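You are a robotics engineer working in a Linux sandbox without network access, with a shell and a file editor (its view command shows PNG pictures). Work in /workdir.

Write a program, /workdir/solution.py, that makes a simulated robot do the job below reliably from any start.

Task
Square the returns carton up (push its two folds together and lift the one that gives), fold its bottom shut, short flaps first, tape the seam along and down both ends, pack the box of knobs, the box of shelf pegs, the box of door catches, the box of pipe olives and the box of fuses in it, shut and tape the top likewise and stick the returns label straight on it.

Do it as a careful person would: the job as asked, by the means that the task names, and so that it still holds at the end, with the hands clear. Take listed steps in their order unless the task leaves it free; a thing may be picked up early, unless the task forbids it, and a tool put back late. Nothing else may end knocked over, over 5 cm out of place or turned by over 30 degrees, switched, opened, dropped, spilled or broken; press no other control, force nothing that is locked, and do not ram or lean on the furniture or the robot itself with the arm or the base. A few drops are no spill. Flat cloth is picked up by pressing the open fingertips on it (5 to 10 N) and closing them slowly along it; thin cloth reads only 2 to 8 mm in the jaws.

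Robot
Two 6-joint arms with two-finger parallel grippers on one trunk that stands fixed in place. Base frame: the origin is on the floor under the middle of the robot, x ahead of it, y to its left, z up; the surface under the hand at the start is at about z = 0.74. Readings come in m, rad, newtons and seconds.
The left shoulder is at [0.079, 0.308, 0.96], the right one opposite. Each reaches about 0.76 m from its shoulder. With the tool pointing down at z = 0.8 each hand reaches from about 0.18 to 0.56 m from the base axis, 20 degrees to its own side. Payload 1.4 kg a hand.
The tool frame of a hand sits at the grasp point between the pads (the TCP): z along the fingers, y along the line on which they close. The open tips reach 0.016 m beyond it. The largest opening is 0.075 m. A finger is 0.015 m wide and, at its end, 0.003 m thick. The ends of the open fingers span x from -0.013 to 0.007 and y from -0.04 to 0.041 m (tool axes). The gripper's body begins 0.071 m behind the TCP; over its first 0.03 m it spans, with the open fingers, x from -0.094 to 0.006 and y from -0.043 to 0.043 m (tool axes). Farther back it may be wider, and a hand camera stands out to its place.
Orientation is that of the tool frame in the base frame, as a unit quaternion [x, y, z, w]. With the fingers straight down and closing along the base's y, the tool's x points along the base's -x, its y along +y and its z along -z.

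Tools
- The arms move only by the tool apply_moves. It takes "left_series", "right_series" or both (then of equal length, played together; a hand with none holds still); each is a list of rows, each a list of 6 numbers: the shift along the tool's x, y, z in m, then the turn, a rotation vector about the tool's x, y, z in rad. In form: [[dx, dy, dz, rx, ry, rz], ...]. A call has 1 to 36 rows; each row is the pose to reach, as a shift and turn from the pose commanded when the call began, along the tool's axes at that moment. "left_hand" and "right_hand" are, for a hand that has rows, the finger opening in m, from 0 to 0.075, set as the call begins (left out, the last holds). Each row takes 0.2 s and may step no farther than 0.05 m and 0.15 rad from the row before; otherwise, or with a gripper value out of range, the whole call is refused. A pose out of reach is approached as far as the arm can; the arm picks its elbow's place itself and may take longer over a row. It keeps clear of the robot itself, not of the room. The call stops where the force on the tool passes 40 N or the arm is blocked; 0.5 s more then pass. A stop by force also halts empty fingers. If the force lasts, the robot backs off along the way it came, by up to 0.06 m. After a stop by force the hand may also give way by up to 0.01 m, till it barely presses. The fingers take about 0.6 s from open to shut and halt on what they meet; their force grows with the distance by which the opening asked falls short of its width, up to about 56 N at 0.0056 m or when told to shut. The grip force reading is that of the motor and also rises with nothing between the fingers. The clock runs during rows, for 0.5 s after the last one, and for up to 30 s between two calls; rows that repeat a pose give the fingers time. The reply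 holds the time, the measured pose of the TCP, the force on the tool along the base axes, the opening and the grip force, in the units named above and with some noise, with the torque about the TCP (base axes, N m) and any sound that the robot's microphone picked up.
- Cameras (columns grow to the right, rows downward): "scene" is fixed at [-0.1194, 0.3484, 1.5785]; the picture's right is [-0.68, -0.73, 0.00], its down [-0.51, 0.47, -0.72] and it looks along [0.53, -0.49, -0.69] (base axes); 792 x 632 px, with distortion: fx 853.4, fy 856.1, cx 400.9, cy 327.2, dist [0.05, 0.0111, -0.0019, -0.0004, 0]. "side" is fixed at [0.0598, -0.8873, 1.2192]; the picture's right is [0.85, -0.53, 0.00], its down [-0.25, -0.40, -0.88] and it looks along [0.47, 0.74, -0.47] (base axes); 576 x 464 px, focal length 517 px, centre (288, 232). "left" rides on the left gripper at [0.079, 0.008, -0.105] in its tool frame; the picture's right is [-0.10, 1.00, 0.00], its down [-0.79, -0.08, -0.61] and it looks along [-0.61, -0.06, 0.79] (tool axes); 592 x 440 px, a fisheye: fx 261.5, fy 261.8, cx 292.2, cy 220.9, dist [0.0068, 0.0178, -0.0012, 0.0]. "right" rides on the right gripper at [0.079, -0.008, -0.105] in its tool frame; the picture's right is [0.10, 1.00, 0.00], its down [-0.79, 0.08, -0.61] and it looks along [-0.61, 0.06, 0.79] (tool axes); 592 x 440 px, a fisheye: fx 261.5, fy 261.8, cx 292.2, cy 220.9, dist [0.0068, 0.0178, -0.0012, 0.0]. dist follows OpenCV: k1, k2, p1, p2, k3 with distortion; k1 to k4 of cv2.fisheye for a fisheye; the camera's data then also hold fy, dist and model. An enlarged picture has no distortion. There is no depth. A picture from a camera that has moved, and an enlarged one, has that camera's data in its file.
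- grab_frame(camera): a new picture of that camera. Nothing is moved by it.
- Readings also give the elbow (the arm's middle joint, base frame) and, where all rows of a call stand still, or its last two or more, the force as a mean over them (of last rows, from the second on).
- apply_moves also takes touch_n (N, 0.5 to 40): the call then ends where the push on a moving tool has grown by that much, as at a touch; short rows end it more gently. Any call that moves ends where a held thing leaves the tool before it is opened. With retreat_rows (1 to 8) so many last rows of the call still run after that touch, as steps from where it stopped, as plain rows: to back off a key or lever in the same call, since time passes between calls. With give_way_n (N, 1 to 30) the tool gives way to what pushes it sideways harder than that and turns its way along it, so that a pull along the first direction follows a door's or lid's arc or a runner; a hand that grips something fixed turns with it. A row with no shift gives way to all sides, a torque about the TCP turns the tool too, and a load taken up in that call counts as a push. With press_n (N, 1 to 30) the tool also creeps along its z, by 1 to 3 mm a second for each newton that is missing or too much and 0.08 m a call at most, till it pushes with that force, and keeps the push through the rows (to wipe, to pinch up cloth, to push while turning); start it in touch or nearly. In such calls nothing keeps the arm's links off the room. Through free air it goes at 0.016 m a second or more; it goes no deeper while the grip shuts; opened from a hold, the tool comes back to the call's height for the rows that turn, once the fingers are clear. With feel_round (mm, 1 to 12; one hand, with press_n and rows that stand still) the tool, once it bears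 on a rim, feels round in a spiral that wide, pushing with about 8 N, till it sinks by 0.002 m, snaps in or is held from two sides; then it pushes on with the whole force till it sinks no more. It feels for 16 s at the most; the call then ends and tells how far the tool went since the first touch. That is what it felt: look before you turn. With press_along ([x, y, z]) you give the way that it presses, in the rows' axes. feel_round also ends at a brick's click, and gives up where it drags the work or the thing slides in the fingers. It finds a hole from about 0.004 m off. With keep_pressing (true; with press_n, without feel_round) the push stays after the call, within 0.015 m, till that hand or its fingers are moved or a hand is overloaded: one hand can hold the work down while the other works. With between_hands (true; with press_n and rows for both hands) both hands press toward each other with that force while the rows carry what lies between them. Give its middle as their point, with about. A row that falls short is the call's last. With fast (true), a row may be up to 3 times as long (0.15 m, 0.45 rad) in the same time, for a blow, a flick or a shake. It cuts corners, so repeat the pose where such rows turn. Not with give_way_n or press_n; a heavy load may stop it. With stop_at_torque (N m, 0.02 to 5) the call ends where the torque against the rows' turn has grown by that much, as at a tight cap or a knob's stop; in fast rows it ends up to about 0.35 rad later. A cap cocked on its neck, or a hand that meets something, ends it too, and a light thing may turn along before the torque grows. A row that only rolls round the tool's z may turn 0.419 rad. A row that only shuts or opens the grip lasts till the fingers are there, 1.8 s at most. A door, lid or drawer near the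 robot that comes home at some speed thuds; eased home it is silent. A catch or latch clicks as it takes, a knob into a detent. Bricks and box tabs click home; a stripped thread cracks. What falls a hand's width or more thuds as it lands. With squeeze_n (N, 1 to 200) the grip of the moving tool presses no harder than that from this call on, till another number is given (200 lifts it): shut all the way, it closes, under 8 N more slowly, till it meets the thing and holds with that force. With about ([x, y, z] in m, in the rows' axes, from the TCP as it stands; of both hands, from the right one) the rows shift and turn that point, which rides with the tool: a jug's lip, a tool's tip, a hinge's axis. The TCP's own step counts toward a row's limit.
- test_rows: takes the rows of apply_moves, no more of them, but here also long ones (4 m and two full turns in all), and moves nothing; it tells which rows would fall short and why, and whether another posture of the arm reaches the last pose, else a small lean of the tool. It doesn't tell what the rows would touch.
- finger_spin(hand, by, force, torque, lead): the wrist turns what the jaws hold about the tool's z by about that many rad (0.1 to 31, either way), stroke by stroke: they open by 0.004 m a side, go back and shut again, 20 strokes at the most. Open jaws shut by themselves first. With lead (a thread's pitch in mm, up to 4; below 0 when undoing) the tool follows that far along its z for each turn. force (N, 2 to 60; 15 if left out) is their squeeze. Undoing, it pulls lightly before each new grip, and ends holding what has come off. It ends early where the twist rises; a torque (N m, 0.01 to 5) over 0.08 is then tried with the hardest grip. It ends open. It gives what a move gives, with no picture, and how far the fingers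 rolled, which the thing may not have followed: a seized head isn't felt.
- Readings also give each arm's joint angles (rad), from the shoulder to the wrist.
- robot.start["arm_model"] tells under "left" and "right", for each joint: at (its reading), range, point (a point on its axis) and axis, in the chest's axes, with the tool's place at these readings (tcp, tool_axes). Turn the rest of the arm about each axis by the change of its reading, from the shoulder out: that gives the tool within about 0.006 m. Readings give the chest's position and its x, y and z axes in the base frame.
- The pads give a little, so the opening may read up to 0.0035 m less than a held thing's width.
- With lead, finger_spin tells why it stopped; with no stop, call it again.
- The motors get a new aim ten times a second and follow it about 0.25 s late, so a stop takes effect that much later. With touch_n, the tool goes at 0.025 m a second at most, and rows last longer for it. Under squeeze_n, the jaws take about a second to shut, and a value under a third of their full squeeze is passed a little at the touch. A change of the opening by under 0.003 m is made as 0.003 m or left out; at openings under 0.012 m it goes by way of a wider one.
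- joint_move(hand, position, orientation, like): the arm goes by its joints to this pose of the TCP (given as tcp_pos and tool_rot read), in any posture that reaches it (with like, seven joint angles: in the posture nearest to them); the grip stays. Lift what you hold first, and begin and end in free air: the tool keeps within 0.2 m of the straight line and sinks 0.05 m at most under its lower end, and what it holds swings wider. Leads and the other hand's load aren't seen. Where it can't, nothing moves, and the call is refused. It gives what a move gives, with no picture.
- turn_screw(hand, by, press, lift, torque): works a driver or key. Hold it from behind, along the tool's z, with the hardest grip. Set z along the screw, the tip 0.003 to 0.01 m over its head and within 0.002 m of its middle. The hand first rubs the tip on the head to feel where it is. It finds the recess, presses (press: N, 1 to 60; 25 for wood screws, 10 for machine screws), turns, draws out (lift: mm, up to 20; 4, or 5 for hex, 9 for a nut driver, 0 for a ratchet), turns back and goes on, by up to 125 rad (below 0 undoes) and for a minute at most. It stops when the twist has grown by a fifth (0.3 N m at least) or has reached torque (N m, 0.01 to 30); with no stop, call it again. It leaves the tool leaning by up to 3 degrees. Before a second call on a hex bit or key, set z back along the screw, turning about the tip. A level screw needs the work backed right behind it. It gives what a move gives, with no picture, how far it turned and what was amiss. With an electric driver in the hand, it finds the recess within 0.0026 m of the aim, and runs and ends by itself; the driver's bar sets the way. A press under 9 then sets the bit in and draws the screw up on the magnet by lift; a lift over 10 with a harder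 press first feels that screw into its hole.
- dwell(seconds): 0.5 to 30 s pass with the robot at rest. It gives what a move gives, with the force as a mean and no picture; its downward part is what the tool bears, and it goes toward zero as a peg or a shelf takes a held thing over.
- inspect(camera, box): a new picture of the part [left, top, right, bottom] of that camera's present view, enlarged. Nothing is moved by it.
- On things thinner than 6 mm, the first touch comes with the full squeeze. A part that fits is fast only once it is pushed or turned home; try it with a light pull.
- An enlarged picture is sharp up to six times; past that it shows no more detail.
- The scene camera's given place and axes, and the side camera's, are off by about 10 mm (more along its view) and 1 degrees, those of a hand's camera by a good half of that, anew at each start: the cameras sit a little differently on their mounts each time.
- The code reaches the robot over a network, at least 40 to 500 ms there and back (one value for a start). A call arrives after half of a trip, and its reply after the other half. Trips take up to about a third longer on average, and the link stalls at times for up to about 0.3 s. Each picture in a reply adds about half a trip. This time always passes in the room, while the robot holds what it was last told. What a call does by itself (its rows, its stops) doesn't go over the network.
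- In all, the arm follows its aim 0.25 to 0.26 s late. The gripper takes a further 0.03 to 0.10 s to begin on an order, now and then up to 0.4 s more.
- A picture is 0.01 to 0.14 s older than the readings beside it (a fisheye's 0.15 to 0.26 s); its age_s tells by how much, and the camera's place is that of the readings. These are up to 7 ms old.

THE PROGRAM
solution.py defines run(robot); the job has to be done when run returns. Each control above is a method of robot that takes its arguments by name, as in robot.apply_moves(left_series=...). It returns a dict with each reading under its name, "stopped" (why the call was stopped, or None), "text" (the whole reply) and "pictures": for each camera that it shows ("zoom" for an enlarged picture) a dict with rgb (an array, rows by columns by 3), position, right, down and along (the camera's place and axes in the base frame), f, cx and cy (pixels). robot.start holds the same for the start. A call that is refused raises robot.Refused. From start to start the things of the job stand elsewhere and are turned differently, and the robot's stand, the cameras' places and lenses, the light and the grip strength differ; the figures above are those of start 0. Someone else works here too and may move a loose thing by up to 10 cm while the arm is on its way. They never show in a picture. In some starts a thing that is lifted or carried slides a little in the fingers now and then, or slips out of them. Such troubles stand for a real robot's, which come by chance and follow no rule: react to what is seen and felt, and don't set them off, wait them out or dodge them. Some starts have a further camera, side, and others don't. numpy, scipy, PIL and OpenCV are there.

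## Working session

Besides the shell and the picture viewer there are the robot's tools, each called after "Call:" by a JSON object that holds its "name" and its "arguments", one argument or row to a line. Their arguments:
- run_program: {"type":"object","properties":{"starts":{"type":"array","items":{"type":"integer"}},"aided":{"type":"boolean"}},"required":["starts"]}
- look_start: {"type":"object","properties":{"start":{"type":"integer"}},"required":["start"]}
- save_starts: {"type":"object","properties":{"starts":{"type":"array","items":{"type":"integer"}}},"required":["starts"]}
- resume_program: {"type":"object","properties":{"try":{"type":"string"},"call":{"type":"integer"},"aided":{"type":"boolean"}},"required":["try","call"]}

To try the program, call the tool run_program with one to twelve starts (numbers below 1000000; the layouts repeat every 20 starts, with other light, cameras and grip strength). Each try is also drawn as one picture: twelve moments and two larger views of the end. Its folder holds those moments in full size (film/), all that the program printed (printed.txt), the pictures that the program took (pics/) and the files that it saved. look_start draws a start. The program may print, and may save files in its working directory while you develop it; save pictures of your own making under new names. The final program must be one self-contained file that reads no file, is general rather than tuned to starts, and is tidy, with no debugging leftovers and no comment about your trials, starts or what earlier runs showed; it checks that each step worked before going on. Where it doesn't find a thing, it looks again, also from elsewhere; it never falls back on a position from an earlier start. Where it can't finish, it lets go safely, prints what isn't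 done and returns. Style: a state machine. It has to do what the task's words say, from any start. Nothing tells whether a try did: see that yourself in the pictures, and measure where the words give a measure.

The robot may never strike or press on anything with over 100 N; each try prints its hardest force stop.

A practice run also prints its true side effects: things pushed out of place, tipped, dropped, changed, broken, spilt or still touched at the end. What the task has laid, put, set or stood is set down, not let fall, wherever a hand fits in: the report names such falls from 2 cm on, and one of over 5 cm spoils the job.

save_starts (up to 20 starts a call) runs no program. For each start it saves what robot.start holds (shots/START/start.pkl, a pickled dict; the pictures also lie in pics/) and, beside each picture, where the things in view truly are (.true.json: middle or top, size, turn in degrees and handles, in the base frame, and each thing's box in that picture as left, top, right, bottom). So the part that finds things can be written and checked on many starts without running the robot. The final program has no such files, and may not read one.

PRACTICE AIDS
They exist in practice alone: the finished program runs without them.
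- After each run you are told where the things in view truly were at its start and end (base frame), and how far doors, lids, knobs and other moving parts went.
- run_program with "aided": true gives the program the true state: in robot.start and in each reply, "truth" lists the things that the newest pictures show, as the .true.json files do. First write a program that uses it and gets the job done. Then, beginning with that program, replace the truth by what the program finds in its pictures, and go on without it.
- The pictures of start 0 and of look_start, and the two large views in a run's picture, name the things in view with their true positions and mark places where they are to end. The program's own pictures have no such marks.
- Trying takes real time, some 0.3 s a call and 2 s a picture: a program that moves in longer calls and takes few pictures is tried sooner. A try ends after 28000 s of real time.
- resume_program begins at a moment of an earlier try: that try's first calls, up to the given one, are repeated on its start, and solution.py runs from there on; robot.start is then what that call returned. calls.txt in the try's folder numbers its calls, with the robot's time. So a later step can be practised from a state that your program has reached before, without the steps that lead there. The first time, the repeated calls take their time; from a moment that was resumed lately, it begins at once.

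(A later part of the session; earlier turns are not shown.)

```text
start 131: the program ran to its end; ended at 1057 s after 838 calls; force stops 0; side effects: none; picture: runs/062_start131/film.png
truly, at the start (base frame, m): returns carton middle [0.412, -0.087, 0.742], turned -71.0 degrees; box of knobs middle [0.235, 0.152, 0.758], turned 3.0 degrees; returns carton inside top [0.37, -0.102, 0.828], turned -71.0 degrees; box of shelf pegs middle [0.405, 0.196, 0.755], turned 133.0 degrees; box of door catches middle [0.383, 0.318, 0.757], turned -26.0 degrees; box of pipe olives middle [0.606, 0.094, 0.756], turned -140.0 degrees; box of fuses middle [0.359, 0.104, 0.754], turned -20.0 degrees; returns label middle [0.521, 0.219, 0.815], turned -95.0 degrees; returns carton left bottom flap middle [0.316, -0.084, 0.749], turned to 0.0 degrees (shut 90.0, open 0.0); returns carton front bottom flap middle [0.324, -0.118, 0.742], turned to 0.0 degrees (shut 90.0, open 0.0); returns carton left wall middle [0.401, -0.054, 0.749], turned to 2.0 degrees (shut 90.0, open 0.0); returns carton back bottom flap middle [0.379, -0.279, 0.752], turned to 0.0 degrees (shut 90.0, open 0.0); returns carton back wall middle [0.468, -0.248, 0.752], turned to 178.0 degrees (shut 90.0, open 0.0); returns carton right bottom flap middle [0.394, -0.311, 0.745], turned to -0.0 degrees (shut 90.0, open 0.0); returns carton left top flap middle [0.486, -0.025, 0.749], turned to 0.0 degrees (shut 90.0, open 0.0); returns carton front top flap middle [0.501, -0.057, 0.742], turned to 0.0 degrees (shut 90.0, open 0.0)
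truly, at the end (base frame, m): returns carton middle [0.527, -0.099, 0.792], turned -56.0 degrees; returns label middle [0.489, -0.119, 0.845], turned -146.0 degrees; returns carton back top flap middle [0.419, -0.171, 0.843], turned to 90.2 degrees (shut 90.0, open 0.0); returns carton right top flap middle [0.498, -0.213, 0.839], turned to 90.0 degrees (shut 90.0, open 0.0); returns carton front top flap middle [0.491, -0.123, 0.843], turned to 90.3 degrees (shut 90.0, open 0.0); returns carton left top flap middle [0.411, -0.081, 0.839], turned to 90.0 degrees (shut 90.0, open 0.0); returns carton back wall middle [0.383, -0.195, 0.792], turned to 90.2 degrees (shut 90.0, open 0.0); returns carton right wall middle [0.522, -0.249, 0.792], turned to 89.8 degrees (shut 90.0, open 0.0); returns carton back bottom flap middle [0.419, -0.171, 0.742], turned to 90.0 degrees (shut 90.0, open 0.0); returns carton right bottom flap middle [0.498, -0.213, 0.745], turned to 89.7 degrees (shut 90.0, open 0.0); returns carton left wall middle [0.387, -0.046, 0.792], turned to 89.8 degrees (shut 90.0, open 0.0); returns carton front bottom flap middle [0.491, -0.123, 0.742], turned to 90.0 degrees (shut 90.0, open 0.0); label feeder middle [0.547, 0.217, 0.777], turned -95.0 degrees; carton leaflet middle [0.727, -0.242, 0.873], turned -83.0 degrees; red tape gun middle [0.381, -0.508, 0.769], turned -1.0 degrees
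truly, parts that move: returns carton left bottom flap turns from 90 (shut) to 0 (open) degrees: 0 at the start, -0.4 to 145.5 on the way, 89.7 at the end; returns carton front bottom flap turns from 90 (shut) to 0 (open) degrees: 0 at the start, -5.5 to 90.3 on the way, 90 at the end; returns carton left wall turns from 90 (shut) to 0 (open) degrees: 2 at the start, 2 to 135 on the way, 89.8 at the end; returns carton back bottom flap turns from 90 (shut) to 0 (open) degrees: 0 at the start, -6.7 to 90.3 on the way, 90 at the end; returns carton back wall turns from 90 (shut) to 0 (open) degrees: 178 at the start, 45 to 178 on the way, 90.2 at the end; returns carton right bottom flap turns from 90 (shut) to 0 (open) degrees: -0 at the start, -0.3 to 161.5 on the way, 89.7 at the end; returns carton left top flap turns from 90 (shut) to 0 (open) degrees: 0 at the start, -0.3 to 149.3 on the way, 90 at the end; returns carton front top flap turns from 90 (shut) to 0 (open) degrees: 0 at the start, -0.9 to 90.3 on the way, 90.3 at the end
While trying to tape the bottom: stopped in row 1 (right hand): the held thing left the tool.
The carton is packed, taped and labelled.

start 112: the program ran to its end; ended at 1341 s after 754 calls; force stops 0; side effects: none; picture: runs/062_start112/film.png
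truly, at the start (base frame, m): returns carton middle [0.483, -0.29, 0.742], turned -94.0 degrees; box of knobs middle [0.518, -0.107, 0.758], turned 167.0 degrees; returns carton inside top [0.438, -0.287, 0.828], turned -94.0 degrees; box of shelf pegs middle [0.391, 0.078, 0.755], turned 121.0 degrees; box of door catches middle [0.533, -0.006, 0.757], turned -25.0 degrees; box of pipe olives middle [0.422, -0.017, 0.756], turned -57.0 degrees; box of fuses middle [0.711, -0.164, 0.754], turned -100.0 degrees; returns label middle [0.658, 0.033, 0.815], turned -68.0 degrees; returns carton left bottom flap middle [0.395, -0.249, 0.749], turned to 0.0 degrees (shut 90.0, open 0.0); returns carton front bottom flap middle [0.389, -0.284, 0.742], turned to 0.0 degrees (shut 90.0, open 0.0); returns carton left wall middle [0.485, -0.255, 0.749], turned to 2.0 degrees (shut 90.0, open 0.0); returns carton back bottom flap middle [0.378, -0.453, 0.752], turned to 0.0 degrees (shut 90.0, open 0.0); returns carton right bottom flap middle [0.379, -0.489, 0.745], turned to -0.0 degrees (shut 90.0, open 0.0); returns carton back wall middle [0.472, -0.459, 0.752], turned to 178.0 degrees (shut 90.0, open 0.0); returns carton left top flap middle [0.575, -0.261, 0.749], turned to 0.0 degrees (shut 90.0, open 0.0); returns carton front top flap middle [0.576, -0.296, 0.742], turned to 0.0 degrees (shut 90.0, open 0.0)
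truly, at the end (base frame, m): returns carton middle [0.517, -0.106, 0.792], turned -54.0 degrees; box of knobs middle [0.493, -0.122, 0.765], turned 125.0 degrees; returns carton inside top [0.446, -0.157, 0.748], turned -54.0 degrees; box of shelf pegs middle [0.446, -0.16, 0.759], turned 127.0 degrees; box of door catches middle [0.403, -0.188, 0.764], turned -54.0 degrees; box of pipe olives middle [0.356, 0.063, 0.756], turned -89.0 degrees; box of fuses middle [0.684, -0.386, 0.754], turned -59.0 degrees; returns label middle [0.658, 0.033, 0.815], turned -68.0 degrees; returns carton back top flap middle [0.378, -0.211, 0.886], turned to -0.8 degrees (shut 90.0, open 0.0); returns carton left top flap middle [0.377, -0.06, 0.882], turned to 0.0 degrees (shut 90.0, open 0.0); returns carton right top flap middle [0.519, -0.257, 0.882], turned to 0.2 degrees (shut 90.0, open 0.0); returns carton back wall middle [0.378, -0.211, 0.792], turned to 91.5 degrees (shut 90.0, open 0.0); returns carton left wall middle [0.377, -0.06, 0.792], turned to 88.5 degrees (shut 90.0, open 0.0); returns carton right wall middle [0.519, -0.258, 0.792], turned to 88.5 degrees (shut 90.0, open 0.0); returns carton front top flap middle [0.518, -0.106, 0.886], turned to -1.1 degrees (shut 90.0, open 0.0); returns carton back bottom flap middle [0.413, -0.186, 0.742], turned to 90.2 degrees (shut 90.0, open 0.0)
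truly, parts that move: returns carton left bottom flap turns from 90 (shut) to 0 (open) degrees: 0 at the start, 0 to 142.9 on the way, 89.9 at the end; returns carton front bottom flap turns from 90 (shut) to 0 (open) degrees: 0 at the start, -5.4 to 90.4 on the way, 90.2 at the end; returns carton left wall turns from 90 (shut) to 0 (open) degrees: 2 at the start, 2 to 135 on the way, 88.5 at the end; returns carton back bottom flap turns from 90 (shut) to 0 (open) degrees: 0 at the start, -5.1 to 90.5 on the way, 90.2 at the end; returns carton right bottom flap turns from 90 (shut) to 0 (open) degrees: -0 at the start, -1.4 to 162.6 on the way, 89.9 at the end; returns carton back wall turns from 90 (shut) to 0 (open) degrees: 178 at the start, 45 to 178 on the way, 91.5 at the end; returns carton left top flap turns from 90 (shut) to 0 (open) degrees: 0 at the start, 0 to 0 on the way, 0 at the end; returns carton front top flap turns from 90 (shut) to 0 (open) degrees: 0 at the start, -1.1 to 1.6 on the way, -1.1 at the end
While trying to make room for the carton: the knobs can't be found.
While trying to make room for the carton: the right hand doesn't get down round the fuses.
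While trying to pack the boxes: the right hand doesn't get down round the door catches.
While trying to pack the boxes: the pipe olives can't be found.
While trying to pack the boxes: the pipe olives can't be found.
Not done: pack the boxes; fold the top's short flaps; fold the top's long flaps; tape the top; put the tape gun back; peel the label off; lay it on the carton; press it on.

start 134: the program ran to its end; ended at 1206 s after 967 calls; force stops 0; side effects: none; picture: runs/062_start134/film.png
truly, at the start (base frame, m): returns carton middle [0.525, -0.245, 0.742], turned -90.0 degrees; box of knobs middle [0.392, -0.064, 0.758], turned 102.0 degrees; returns carton inside top [0.48, -0.245, 0.828], turned -90.0 degrees; box of shelf pegs middle [0.48, 0.031, 0.755], turned -96.0 degrees; box of door catches middle [0.405, 0.15, 0.757], turned -128.0 degrees; box of pipe olives middle [0.543, 0.146, 0.756], turned -153.0 degrees; box of fuses middle [0.723, -0.115, 0.754], turned 86.0 degrees; returns label middle [0.63, 0.055, 0.815], turned -90.0 degrees; returns carton left bottom flap middle [0.435, -0.21, 0.749], turned to 0.0 degrees (shut 90.0, open 0.0); returns carton front bottom flap middle [0.431, -0.245, 0.742], turned to 0.0 degrees (shut 90.0, open 0.0); returns carton back bottom flap middle [0.431, -0.415, 0.752], turned to 0.0 degrees (shut 90.0, open 0.0); returns carton left wall middle [0.525, -0.21, 0.749], turned to 2.0 degrees (shut 90.0, open 0.0); returns carton right bottom flap middle [0.435, -0.45, 0.745], turned to -0.0 degrees (shut 90.0, open 0.0); returns carton back wall middle [0.525, -0.415, 0.752], turned to 178.0 degrees (shut 90.0, open 0.0); returns carton right wall middle [0.525, -0.45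, 0.745], turned to 2.0 degrees (shut 90.0, open 0.0); returns carton left top flap middle [0.615, -0.21, 0.749], turned to 0.0 degrees (shut 90.0, open 0.0)
truly, at the end (base frame, m): returns carton middle [0.528, -0.095, 0.792], turned -53.0 degrees; box of fuses middle [0.421, -0.18, 0.801], turned 126.0 degrees; returns label middle [0.495, -0.119, 0.845], turned -146.0 degrees; returns carton back top flap middle [0.425, -0.175, 0.843], turned to 90.4 degrees (shut 90.0, open 0.0); returns carton left top flap middle [0.413, -0.085, 0.837], turned to 93.0 degrees (shut 90.0, open 0.0); returns carton front top flap middle [0.494, -0.121, 0.843], turned to 90.4 degrees (shut 90.0, open 0.0); returns carton right top flap middle [0.506, -0.211, 0.836], turned to 94.3 degrees (shut 90.0, open 0.0); returns carton back wall middle [0.391, -0.201, 0.792], turned to 90.9 degrees (shut 90.0, open 0.0); returns carton left wall middle [0.386, -0.05, 0.792], turned to 89.1 degrees (shut 90.0, open 0.0); returns carton back bottom flap middle [0.425, -0.175, 0.742], turned to 90.0 degrees (shut 90.0, open 0.0); returns carton right wall middle [0.533, -0.246, 0.792], turned to 89.1 degrees (shut 90.0, open 0.0); label feeder middle [0.656, 0.055, 0.777], turned -90.0 degrees
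truly, parts that move: returns carton left bottom flap turns from 90 (shut) to 0 (open) degrees: 0 at the start, -0.2 to 137.7 on the way, 89.7 at the end; returns carton front bottom flap turns from 90 (shut) to 0 (open) degrees: 0 at the start, -7 to 90.5 on the way, 90 at the end; returns carton back bottom flap turns from 90 (shut) to 0 (open) degrees: 0 at the start, -7.2 to 90.5 on the way, 90 at the end; returns carton left wall turns from 90 (shut) to 0 (open) degrees: 2 at the start, 2 to 133.5 on the way, 89.1 at the end; returns carton right bottom flap turns from 90 (shut) to 0 (open) degrees: -0 at the start, -0.9 to 163.1 on the way, 89.7 at the end; returns carton back wall turns from 90 (shut) to 0 (open) degrees: 178 at the start, 46.5 to 178 on the way, 90.9 at the end; returns carton right wall turns from 90 (shut) to 0 (open) degrees: 2 at the start, 2 to 133.5 on the way, 89.1 at the end; returns carton left top flap turns from 90 (shut) to 0 (open) degrees: 0 at the start, 0 to 156.8 on the way, 93 at the end
While trying to make room for the carton: the left hand has missed the fuses.
While trying to pack the boxes: the left hand has missed the fuses.
While trying to pack the boxes: the fuses isn't where it was thought to be.
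While trying to fold the top's short flaps: stopped in row 1 (left hand): the arm was blocked (hand on something outside).
The carton is packed, taped and labelled.

start 121: the program ran to its end; ended at 568 s after 389 calls; force stops 0; side effects: none; picture: runs/062_start121/film.png
truly, at the start (base frame, m): returns carton middle [0.477, -0.344, 0.742], turned -82.0 degrees; box of knobs middle [0.54, -0.133, 0.758], turned 134.0 degrees; returns carton inside top [0.433, -0.35, 0.828], turned -82.0 degrees; box of shelf pegs middle [0.439, 0.0, 0.755], turned -163.0 degrees; box of door catches middle [0.485, 0.133, 0.757], turned -170.0 degrees; box of pipe olives middle [0.576, -0.022, 0.756], turned -120.0 degrees; box of fuses middle [0.682, -0.095, 0.754], turned -15.0 degrees; returns label middle [0.672, 0.044, 0.815], turned -76.0 degrees; returns carton left bottom flap middle [0.383, -0.321, 0.749], turned to 0.0 degrees (shut 90.0, open 0.0); returns carton front bottom flap middle [0.384, -0.357, 0.742], turned to 0.0 degrees (shut 90.0, open 0.0); returns carton left wall middle [0.472, -0.309, 0.749], turned to 2.0 degrees (shut 90.0, open 0.0); returns carton left top flap middle [0.561, -0.297, 0.749], turned to 0.0 degrees (shut 90.0, open 0.0); returns carton front top flap middle [0.57, -0.331, 0.742], turned to 0.0 degrees (shut 90.0, open 0.0); returns carton back bottom flap middle [0.407, -0.525, 0.752], turned to 0.0 degrees (shut 90.0, open 0.0); returns carton back wall middle [0.5, -0.512, 0.752], turned to 178.0 degrees (shut 90.0, open 0.0); returns carton right bottom flap middle [0.415, -0.559, 0.745], turned to -0.0 degrees (shut 90.0, open 0.0)
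truly, at the end (base frame, m): returns carton middle [0.465, -0.156, 0.876], turned -34.0 degrees; box of knobs middle [0.598, 0.156, 0.758], turned 120.0 degrees; returns carton inside top [0.514, -0.084, 0.921], turned -34.0 degrees; box of shelf pegs middle [0.692, -0.345, 0.755], turned -150.0 degrees; box of door catches middle [0.485, 0.133, 0.757], turned -170.0 degrees; box of pipe olives middle [0.692, -0.448, 0.756], turned 179.0 degrees; box of fuses middle [0.698, -0.525, 0.754], turned 0.0 degrees; returns label middle [0.672, 0.044, 0.815], turned -76.0 degrees; returns carton front bottom flap middle [0.49, -0.12, 0.927], turned to 90.2 degrees (shut 90.0, open 0.0); returns carton left bottom flap middle [0.45, -0.042, 0.923], turned to 90.6 degrees (shut 90.0, open 0.0); returns carton right bottom flap middle [0.582, -0.129, 0.923], turned to 90.0 degrees (shut 90.0, open 0.0); returns carton back bottom flap middle [0.543, -0.051, 0.927], turned to 90.2 degrees (shut 90.0, open 0.0); returns carton left wall middle [0.416, -0.017, 0.876], turned to 88.4 degrees (shut 90.0, open 0.0); returns carton right wall middle [0.617, -0.154, 0.876], turned to 88.4 degrees (shut 90.0, open 0.0); returns carton front top flap middle [0.466, -0.155, 0.783], turned to 1.1 degrees (shut 90.0, open 0.0); returns carton back wall middle [0.567, -0.015, 0.876], turned to 91.6 degrees (shut 90.0, open 0.0)
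truly, parts that move: returns carton left bottom flap turns from 90 (shut) to 0 (open) degrees: 0 at the start, 0 to 151.9 on the way, 90.6 at the end; returns carton front bottom flap turns from 90 (shut) to 0 (open) degrees: 0 at the start, -2.2 to 90.3 on the way, 90.2 at the end; returns carton left wall turns from 90 (shut) to 0 (open) degrees: 2 at the start, 2 to 135 on the way, 88.4 at the end; returns carton left top flap turns from 90 (shut) to 0 (open) degrees: 0 at the start, 0 to 0 on the way, -0 at the end; returns carton front top flap turns from 90 (shut) to 0 (open) degrees: 0 at the start, 0 to 1.4 on the way, 1.1 at the end; returns carton back bottom flap turns from 90 (shut) to 0 (open) degrees: 0 at the start, -3.1 to 90.3 on the way, 90.2 at the end; returns carton back wall turns from 90 (shut) to 0 (open) degrees: 178 at the start, 45 to 178 on the way, 91.6 at the end; returns carton right bottom flap turns from 90 (shut) to 0 (open) degrees: -0 at the start, -0.7 to 145.7 on the way, 90 at the end
While trying to tape the bottom: the roller doesn't stay on the carton's end.
While trying to tape the bottom: the arms can't slide the carton into place.
While trying to tape the bottom: the arms can't slide the carton into place.
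Not done: tape the bottom; turn the carton over; pack the boxes; fold the top's short flaps; fold the top's long flaps; tape the top; put the tape gun back; peel the label off; lay it on the carton; press it on.

start 103: the program ran to its end; ended at 1326 s after 805 calls; force stops 0; side effects: none; picture: runs/062_start103/film.png
truly, at the start (base frame, m): returns carton middle [0.408, -0.199, 0.742], turned -70.0 degrees; box of knobs middle [0.345, 0.019, 0.758], turned 7.0 degrees; returns carton inside top [0.367, -0.214, 0.828], turned -70.0 degrees; box of shelf pegs middle [0.455, 0.074, 0.755], turned 13.0 degrees; box of door catches middle [0.402, 0.175, 0.757], turned -140.0 degrees; box of pipe olives middle [0.479, 0.0, 0.756], turned 5.0 degrees; box of fuses middle [0.591, -0.034, 0.754], turned -157.0 degrees; returns label middle [0.589, 0.101, 0.815], turned -53.0 degrees; returns carton left bottom flap middle [0.312, -0.197, 0.749], turned to 0.0 degrees (shut 90.0, open 0.0); returns carton front bottom flap middle [0.32, -0.231, 0.742], turned to 0.0 degrees (shut 90.0, open 0.0); returns carton left wall middle [0.396, -0.166, 0.749], turned to 2.0 degrees (shut 90.0, open 0.0); returns carton left top flap middle [0.481, -0.135, 0.749], turned to 0.0 degrees (shut 90.0, open 0.0); returns carton front top flap middle [0.497, -0.166, 0.742], turned to 0.0 degrees (shut 90.0, open 0.0); returns carton back bottom flap middle [0.379, -0.391, 0.752], turned to 0.0 degrees (shut 90.0, open 0.0); returns carton back wall middle [0.467, -0.358, 0.752], turned to 178.0 degrees (shut 90.0, open 0.0); returns carton right bottom flap middle [0.395, -0.422, 0.745], turned to -0.0 degrees (shut 90.0, open 0.0)
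truly, at the end (base frame, m): returns carton middle [0.531, -0.107, 0.792], turned -54.0 degrees; box of knobs middle [0.506, -0.125, 0.765], turned -52.0 degrees; returns carton inside top [0.461, -0.158, 0.748], turned -54.0 degrees; box of shelf pegs middle [0.464, -0.157, 0.76], turned -49.0 degrees; box of door catches middle [0.418, -0.192, 0.764], turned 126.0 degrees; box of pipe olives middle [0.496, -0.132, 0.799], turned -53.0 degrees; box of fuses middle [0.423, -0.188, 0.795], turned 127.0 degrees; returns label middle [0.497, -0.128, 0.845], turned -146.0 degrees; returns carton back top flap middle [0.426, -0.185, 0.843], turned to 90.3 degrees (shut 90.0, open 0.0); returns carton right top flap middle [0.507, -0.222, 0.838], turned to 91.5 degrees (shut 90.0, open 0.0); returns carton front top flap middle [0.496, -0.132, 0.843], turned to 90.4 degrees (shut 90.0, open 0.0); returns carton back wall middle [0.391, -0.211, 0.792], turned to 90.6 degrees (shut 90.0, open 0.0); returns carton left top flap middle [0.415, -0.095, 0.836], turned to 94.0 degrees (shut 90.0, open 0.0); returns carton right wall middle [0.533, -0.257, 0.792], turned to 89.4 degrees (shut 90.0, open 0.0); returns carton back bottom flap middle [0.426, -0.185, 0.742], turned to 90.0 degrees (shut 90.0, open 0.0); returns carton left wall middle [0.389, -0.06, 0.792], turned to 89.4 degrees (shut 90.0, open 0.0)
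truly, parts that move: returns carton left bottom flap turns from 90 (shut) to 0 (open) degrees: 0 at the start, -0.4 to 146.6 on the way, 89.7 at the end; returns carton front bottom flap turns from 90 (shut) to 0 (open) degrees: 0 at the start, -4.3 to 90.3 on the way, 90 at the end; returns carton left wall turns from 90 (shut) to 0 (open) degrees: 2 at the start, 2 to 135 on the way, 89.4 at the end; returns carton left top flap turns from 90 (shut) to 0 (open) degrees: 0 at the start, -1.1 to 156.6 on the way, 94 at the end; returns carton front top flap turns from 90 (shut) to 0 (open) degrees: 0 at the start, -0.7 to 90.4 on the way, 90.4 at the end; returns carton back bottom flap turns from 90 (shut) to 0 (open) degrees: 0 at the start, -4.3 to 90.3 on the way, 90 at the end; returns carton back wall turns from 90 (shut) to 0 (open) degrees: 178 at the start, 45 to 178 on the way, 90.6 at the end; returns carton right bottom flap turns from 90 (shut) to 0 (open) degrees: -0 at the start, -0.7 to 144.4 on the way, 89.7 at the end
While trying to tape the bottom: the roller doesn't stay on the carton's end.
The carton is packed, taped and labelled.

start 124: the program ran to its end; ended at 1054 s after 843 calls; force stops 0; side effects: none; picture: runs/062_start124/film.png
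truly, at the start (base frame, m): returns carton middle [0.368, -0.28, 0.742], turned -73.0 degrees; box of knobs middle [0.381, -0.052, 0.758], turned -13.0 degrees; returns carton inside top [0.326, -0.292, 0.828], turned -73.0 degrees; box of shelf pegs middle [0.601, 0.164, 0.755], turned -20.0 degrees; box of door catches middle [0.299, 0.156, 0.757], turned 100.0 degrees; box of pipe olives middle [0.398, 0.032, 0.756], turned 162.0 degrees; box of fuses middle [0.561, -0.117, 0.754], turned -141.0 degrees; returns label middle [0.53, 0.055, 0.815], turned -90.0 degrees; returns carton left bottom flap middle [0.272, -0.272, 0.749], turned to 0.0 degrees (shut 90.0, open 0.0); returns carton left wall middle [0.358, -0.246, 0.749], turned to 2.0 degrees (shut 90.0, open 0.0); returns carton front bottom flap middle [0.278, -0.306, 0.742], turned to 0.0 degrees (shut 90.0, open 0.0); returns carton left top flap middle [0.444, -0.22, 0.749], turned to 0.0 degrees (shut 90.0, open 0.0); returns carton front top flap middle [0.458, -0.253, 0.742], turned to 0.0 degrees (shut 90.0, open 0.0); returns carton back bottom flap middle [0.327, -0.469, 0.752], turned to 0.0 degrees (shut 90.0, open 0.0); returns carton back wall middle [0.417, -0.442, 0.752], turned to 178.0 degrees (shut 90.0, open 0.0); returns carton back top flap middle [0.507, -0.416, 0.752], turned to 0.0 degrees (shut 90.0, open 0.0)
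truly, at the end (base frame, m): returns carton middle [0.523, -0.095, 0.792], turned -57.0 degrees; box of knobs middle [0.5, -0.118, 0.765], turned 122.0 degrees; returns carton inside top [0.451, -0.142, 0.748], turned -57.0 degrees; box of pipe olives middle [0.49, -0.123, 0.799], turned -57.0 degrees; box of fuses middle [0.414, -0.171, 0.795], turned -57.0 degrees; returns label middle [0.492, -0.118, 0.845], turned -147.0 degrees; returns carton back top flap middle [0.417, -0.17, 0.843], turned to 90.2 degrees (shut 90.0, open 0.0); returns carton right top flap middle [0.494, -0.211, 0.839], turned to 90.5 degrees (shut 90.0, open 0.0); returns carton front top flap middle [0.487, -0.118, 0.843], turned to 90.3 degrees (shut 90.0, open 0.0); returns carton left top flap middle [0.41, -0.078, 0.839], turned to 90.0 degrees (shut 90.0, open 0.0); returns carton back wall middle [0.381, -0.194, 0.792], turned to 91.8 degrees (shut 90.0, open 0.0); returns carton right wall middle [0.519, -0.246, 0.792], turned to 88.2 degrees (shut 90.0, open 0.0); returns carton back bottom flap middle [0.417, -0.17, 0.742], turned to 90.0 degrees (shut 90.0, open 0.0); returns carton left wall middle [0.385, -0.042, 0.792], turned to 88.2 degrees (shut 90.0, open 0.0); returns carton right bottom flap middle [0.494, -0.211, 0.745], turned to 89.7 degrees (shut 90.0, open 0.0); returns carton front bottom flap middle [0.487, -0.118, 0.742], turned to 90.0 degrees (shut 90.0, open 0.0)
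truly, parts that move: returns carton left bottom flap turns from 90 (shut) to 0 (open) degrees: 0 at the start, -0.3 to 145.2 on the way, 89.7 at the end; returns carton left wall turns from 90 (shut) to 0 (open) degrees: 2 at the start, 2 to 134.1 on the way, 88.2 at the end; returns carton front bottom flap turns from 90 (shut) to 0 (open) degrees: 0 at the start, -6.7 to 90.3 on the way, 90 at the end; returns carton left top flap turns from 90 (shut) to 0 (open) degrees: 0 at the start, 0 to 144.5 on the way, 90 at the end; returns carton front top flap turns from 90 (shut) to 0 (open) degrees: 0 at the start, -0.4 to 90.3 on the way, 90.3 at the end; returns carton back bottom flap turns from 90 (shut) to 0 (open) degrees: 0 at the start, -7.9 to 90.3 on the way, 90 at the end; returns carton back wall turns from 90 (shut) to 0 (open) degrees: 178 at the start, 45.9 to 178 on the way, 91.8 at the end; returns carton back top flap turns from 90 (shut) to 0 (open) degrees: 0 at the start, -2.1 to 90.3 on the way, 90.2 at the end
The carton is packed, taped and labelled.

start 113: the program ran to its end; ended at 530 s after 383 calls; force stops 2, the hardest at 40 N; side effects: none; picture: runs/062_start113/film.png
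truly, at the start (base frame, m): returns carton middle [0.362, -0.171, 0.742], turned -79.0 degrees; box of knobs middle [0.525, 0.057, 0.758], turned -89.0 degrees; returns carton inside top [0.318, -0.18, 0.828], turned -79.0 degrees; box of shelf pegs middle [0.335, 0.051, 0.755], turned 55.0 degrees; box of door catches middle [0.417, 0.268, 0.757], turned 106.0 degrees; box of pipe olives middle [0.443, 0.054, 0.756], turned -95.0 degrees; box of fuses middle [0.616, 0.065, 0.754], turned -147.0 degrees; returns label middle [0.536, 0.209, 0.815], turned -112.0 degrees; returns carton left bottom flap middle [0.267, -0.154, 0.749], turned to 0.0 degrees (shut 90.0, open 0.0); returns carton front bottom flap middle [0.27, -0.189, 0.742], turned to 0.0 degrees (shut 90.0, open 0.0); returns carton left wall middle [0.355, -0.136, 0.749], turned to 2.0 degrees (shut 90.0, open 0.0); returns carton back bottom flap middle [0.304, -0.356, 0.752], turned to 0.0 degrees (shut 90.0, open 0.0); returns carton left top flap middle [0.443, -0.118, 0.749], turned to 0.0 degrees (shut 90.0, open 0.0); returns carton back wall middle [0.396, -0.337, 0.752], turned to 178.0 degrees (shut 90.0, open 0.0); returns carton front top flap middle [0.454, -0.152, 0.742], turned to 0.0 degrees (shut 90.0, open 0.0); returns carton right bottom flap middle [0.314, -0.389, 0.745], turned to -0.0 degrees (shut 90.0, open 0.0)
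truly, at the end (base frame, m): returns carton middle [0.416, -0.177, 0.742], turned -36.0 degrees; box of knobs middle [0.525, 0.057, 0.758], turned -89.0 degrees; returns carton inside top [0.39, -0.213, 0.828], turned -36.0 degrees; box of shelf pegs middle [0.335, 0.051, 0.755], turned 55.0 degrees; box of door catches middle [0.417, 0.268, 0.757], turned 106.0 degrees; box of pipe olives middle [0.422, 0.116, 0.756], turned -60.0 degrees; box of fuses middle [0.304, 0.167, 0.754], turned -120.0 degrees; returns label middle [0.536, 0.209, 0.815], turned -112.0 degrees; returns carton back wall middle [0.417, -0.177, 0.915], turned to 90.3 degrees (shut 90.0, open 0.0); returns carton back bottom flap middle [0.387, -0.218, 0.872], turned to 90.2 degrees (shut 90.0, open 0.0); returns carton back top flap middle [0.472, -0.101, 0.915], turned to 0.5 degrees (shut 90.0, open 0.0); returns carton right bottom flap middle [0.453, -0.261, 0.829], turned to 89.9 degrees (shut 90.0, open 0.0); returns carton right wall middle [0.515, -0.249, 0.829], turned to 89.7 degrees (shut 90.0, open 0.0); returns carton left bottom flap middle [0.325, -0.169, 0.828], turned to 89.9 degrees (shut 90.0, open 0.0); returns carton front bottom flap middle [0.386, -0.218, 0.785], turned to 90.2 degrees (shut 90.0, open 0.0); returns carton right top flap middle [0.568, -0.176, 0.828], turned to 0.0 degrees (shut 90.0, open 0.0)
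truly, parts that move: returns carton left bottom flap turns from 90 (shut) to 0 (open) degrees: 0 at the start, 0 to 146.6 on the way, 89.9 at the end; returns carton front bottom flap turns from 90 (shut) to 0 (open) degrees: 0 at the start, -5 to 90.3 on the way, 90.2 at the end; returns carton left wall turns from 90 (shut) to 0 (open) degrees: 2 at the start, 2 to 135 on the way, 89.7 at the end; returns carton back bottom flap turns from 90 (shut) to 0 (open) degrees: 0 at the start, -8.6 to 90.3 on the way, 90.2 at the end; returns carton left top flap turns from 90 (shut) to 0 (open) degrees: 0 at the start, 0 to 0 on the way, -0 at the end; returns carton back wall turns from 90 (shut) to 0 (open) degrees: 178 at the start, 45 to 178 on the way, 90.3 at the end; returns carton front top flap turns from 90 (shut) to 0 (open) degrees: 0 at the start, -1.2 to 1.7 on the way, 1.1 at the end; returns carton right bottom flap turns from 90 (shut) to 0 (open) degrees: -0 at the start, -1.1 to 150.8 on the way, 89.9 at the end
While trying to pack the boxes: the knobs can't be found.
While backing off: stopped in row 3 (right hand): the force on the tool passed its limit at 40 N (the readings are from after the stop).
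While trying to pack the boxes: the knobs isn't where it was thought to be.
While trying to pack the boxes: stopped in row 13 (right hand): the force on the tool passed its limit at 40 N (the readings are from after the stop).
While backing off: the carton isn't seen.
Not done: pack the boxes; fold the top's short flaps; fold the top's long flaps; tape the top; put the tape gun back; peel the label off; lay it on the carton; press it on.
```

```bash
cd /workdir && cp -r src bak/src_062 && for s in 100 125 106 128 109 131 112 134 121 103 124 113; do echo "## $s: $(grep -E '^===' runs/062_start$s/trace.txt | tail -1)"; grep -E "!!!" runs/062_start$s/trace.txt | cut -c1-160; done
```

```text
## 100: === PACK call 528 t=721.1 real 1929
!!! TROUBLE BOTTOM_TAPE the roller doesn't stay on the carton's end
!!! TROUBLE PACK stopped in row 12 (right hand): the held thing left the tool
!!! TROUBLE PACK the right hand doesn't get down round the shelf pegs
!!! TROUBLE PACK the right hand can't pack the shelf pegs
## 125: === BOTTOM_TAPE call 383 t=465.5 real 1206
!!! TROUBLE CLEAR the right hand doesn't get down round the pipe olives
!!! TROUBLE CLEAR the left hand doesn't get down round the fuses
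!!! TROUBLE BOTTOM_TAPE the roller doesn't stay on the carton's end
!!! TROUBLE BOTTOM_TAPE the arms can't slide the carton into place
!!! TROUBLE BOTTOM_TAPE the arms can't slide the carton into place
## 106: === BOTTOM_TAPE call 413 t=554.7 real 1422
!!! TROUBLE BOTTOM_LONG the long flaps don't stay folded
!!! TROUBLE BOTTOM_TAPE the roller doesn't stay on the carton's end
!!! TROUBLE BOTTOM_TAPE the arms can't slide the carton into place
!!! TROUBLE BOTTOM_TAPE the arms can't slide the carton into place
## 128: === DONE call 865 t=1387.3 real 3650
!!! TROUBLE SQUARE stopped in row 15 (left hand): the force on the tool passed its limit at 40 N (the readings are from after the stop)
!!! TROUBLE SQUARE the carton isn't square
## 109: === CLEAR call 78 t=115.7 real 271
!!! TROUBLE CLEAR there is no way to move the pipe olives aside
!!! TROUBLE CLEAR there is no way to move the pipe olives aside
!!! TROUBLE CLEAR there is no way to move the pipe olives aside
## 131: === DONE call 838 t=1056.6 real 2962
!!! TROUBLE BOTTOM_TAPE stopped in row 1 (right hand): the held thing left the tool
## 112: === PACK call 722 t=1272.9 real 3031
!!! TROUBLE CLEAR the knobs can't be found
!!! TROUBLE CLEAR the right hand doesn't get down round the fuses
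!!! TROUBLE PACK the right hand doesn't get down round the door catches
!!! TROUBLE PACK the pipe olives can't be found
!!! TROUBLE PACK the pipe olives can't be found
## 134: === DONE call 967 t=1205.3 real 3282
!!! TROUBLE CLEAR the left hand has missed the fuses
!!! TROUBLE PACK the left hand has missed the fuses
!!! TROUBLE PACK the fuses isn't where it was thought to be
!!! TROUBLE TOP_SHORT stopped in row 1 (left hand): the arm was blocked (hand on something outside)
## 121: === BOTTOM_TAPE call 378 t=559.0 real 1418
!!! TROUBLE BOTTOM_TAPE the roller doesn't stay on the carton's end
!!! TROUBLE BOTTOM_TAPE the arms can't slide the carton into place
!!! TROUBLE BOTTOM_TAPE the arms can't slide the carton into place
## 103: === DONE call 805 t=1324.1 real 3414
!!! TROUBLE BOTTOM_TAPE the roller doesn't stay on the carton's end
## 124: === DONE call 843 t=1053.9 real 2819
## 113: === PACK call 362 t=505.6 real 1345
!!! TROUBLE PACK the knobs can't be found
!!! in recovery ease_off stopped in row 3 (right hand): the force on the tool passed its limit at 40 N (the readings are from after the stop)
!!! TROUBLE PACK the knobs isn't where it was thought to be
!!! TROUBLE PACK stopped in row 13 (right hand): the force on the tool passed its limit at 40 N (the readings are from after the stop)
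!!! in recovery look_again the carton isn't seen
```

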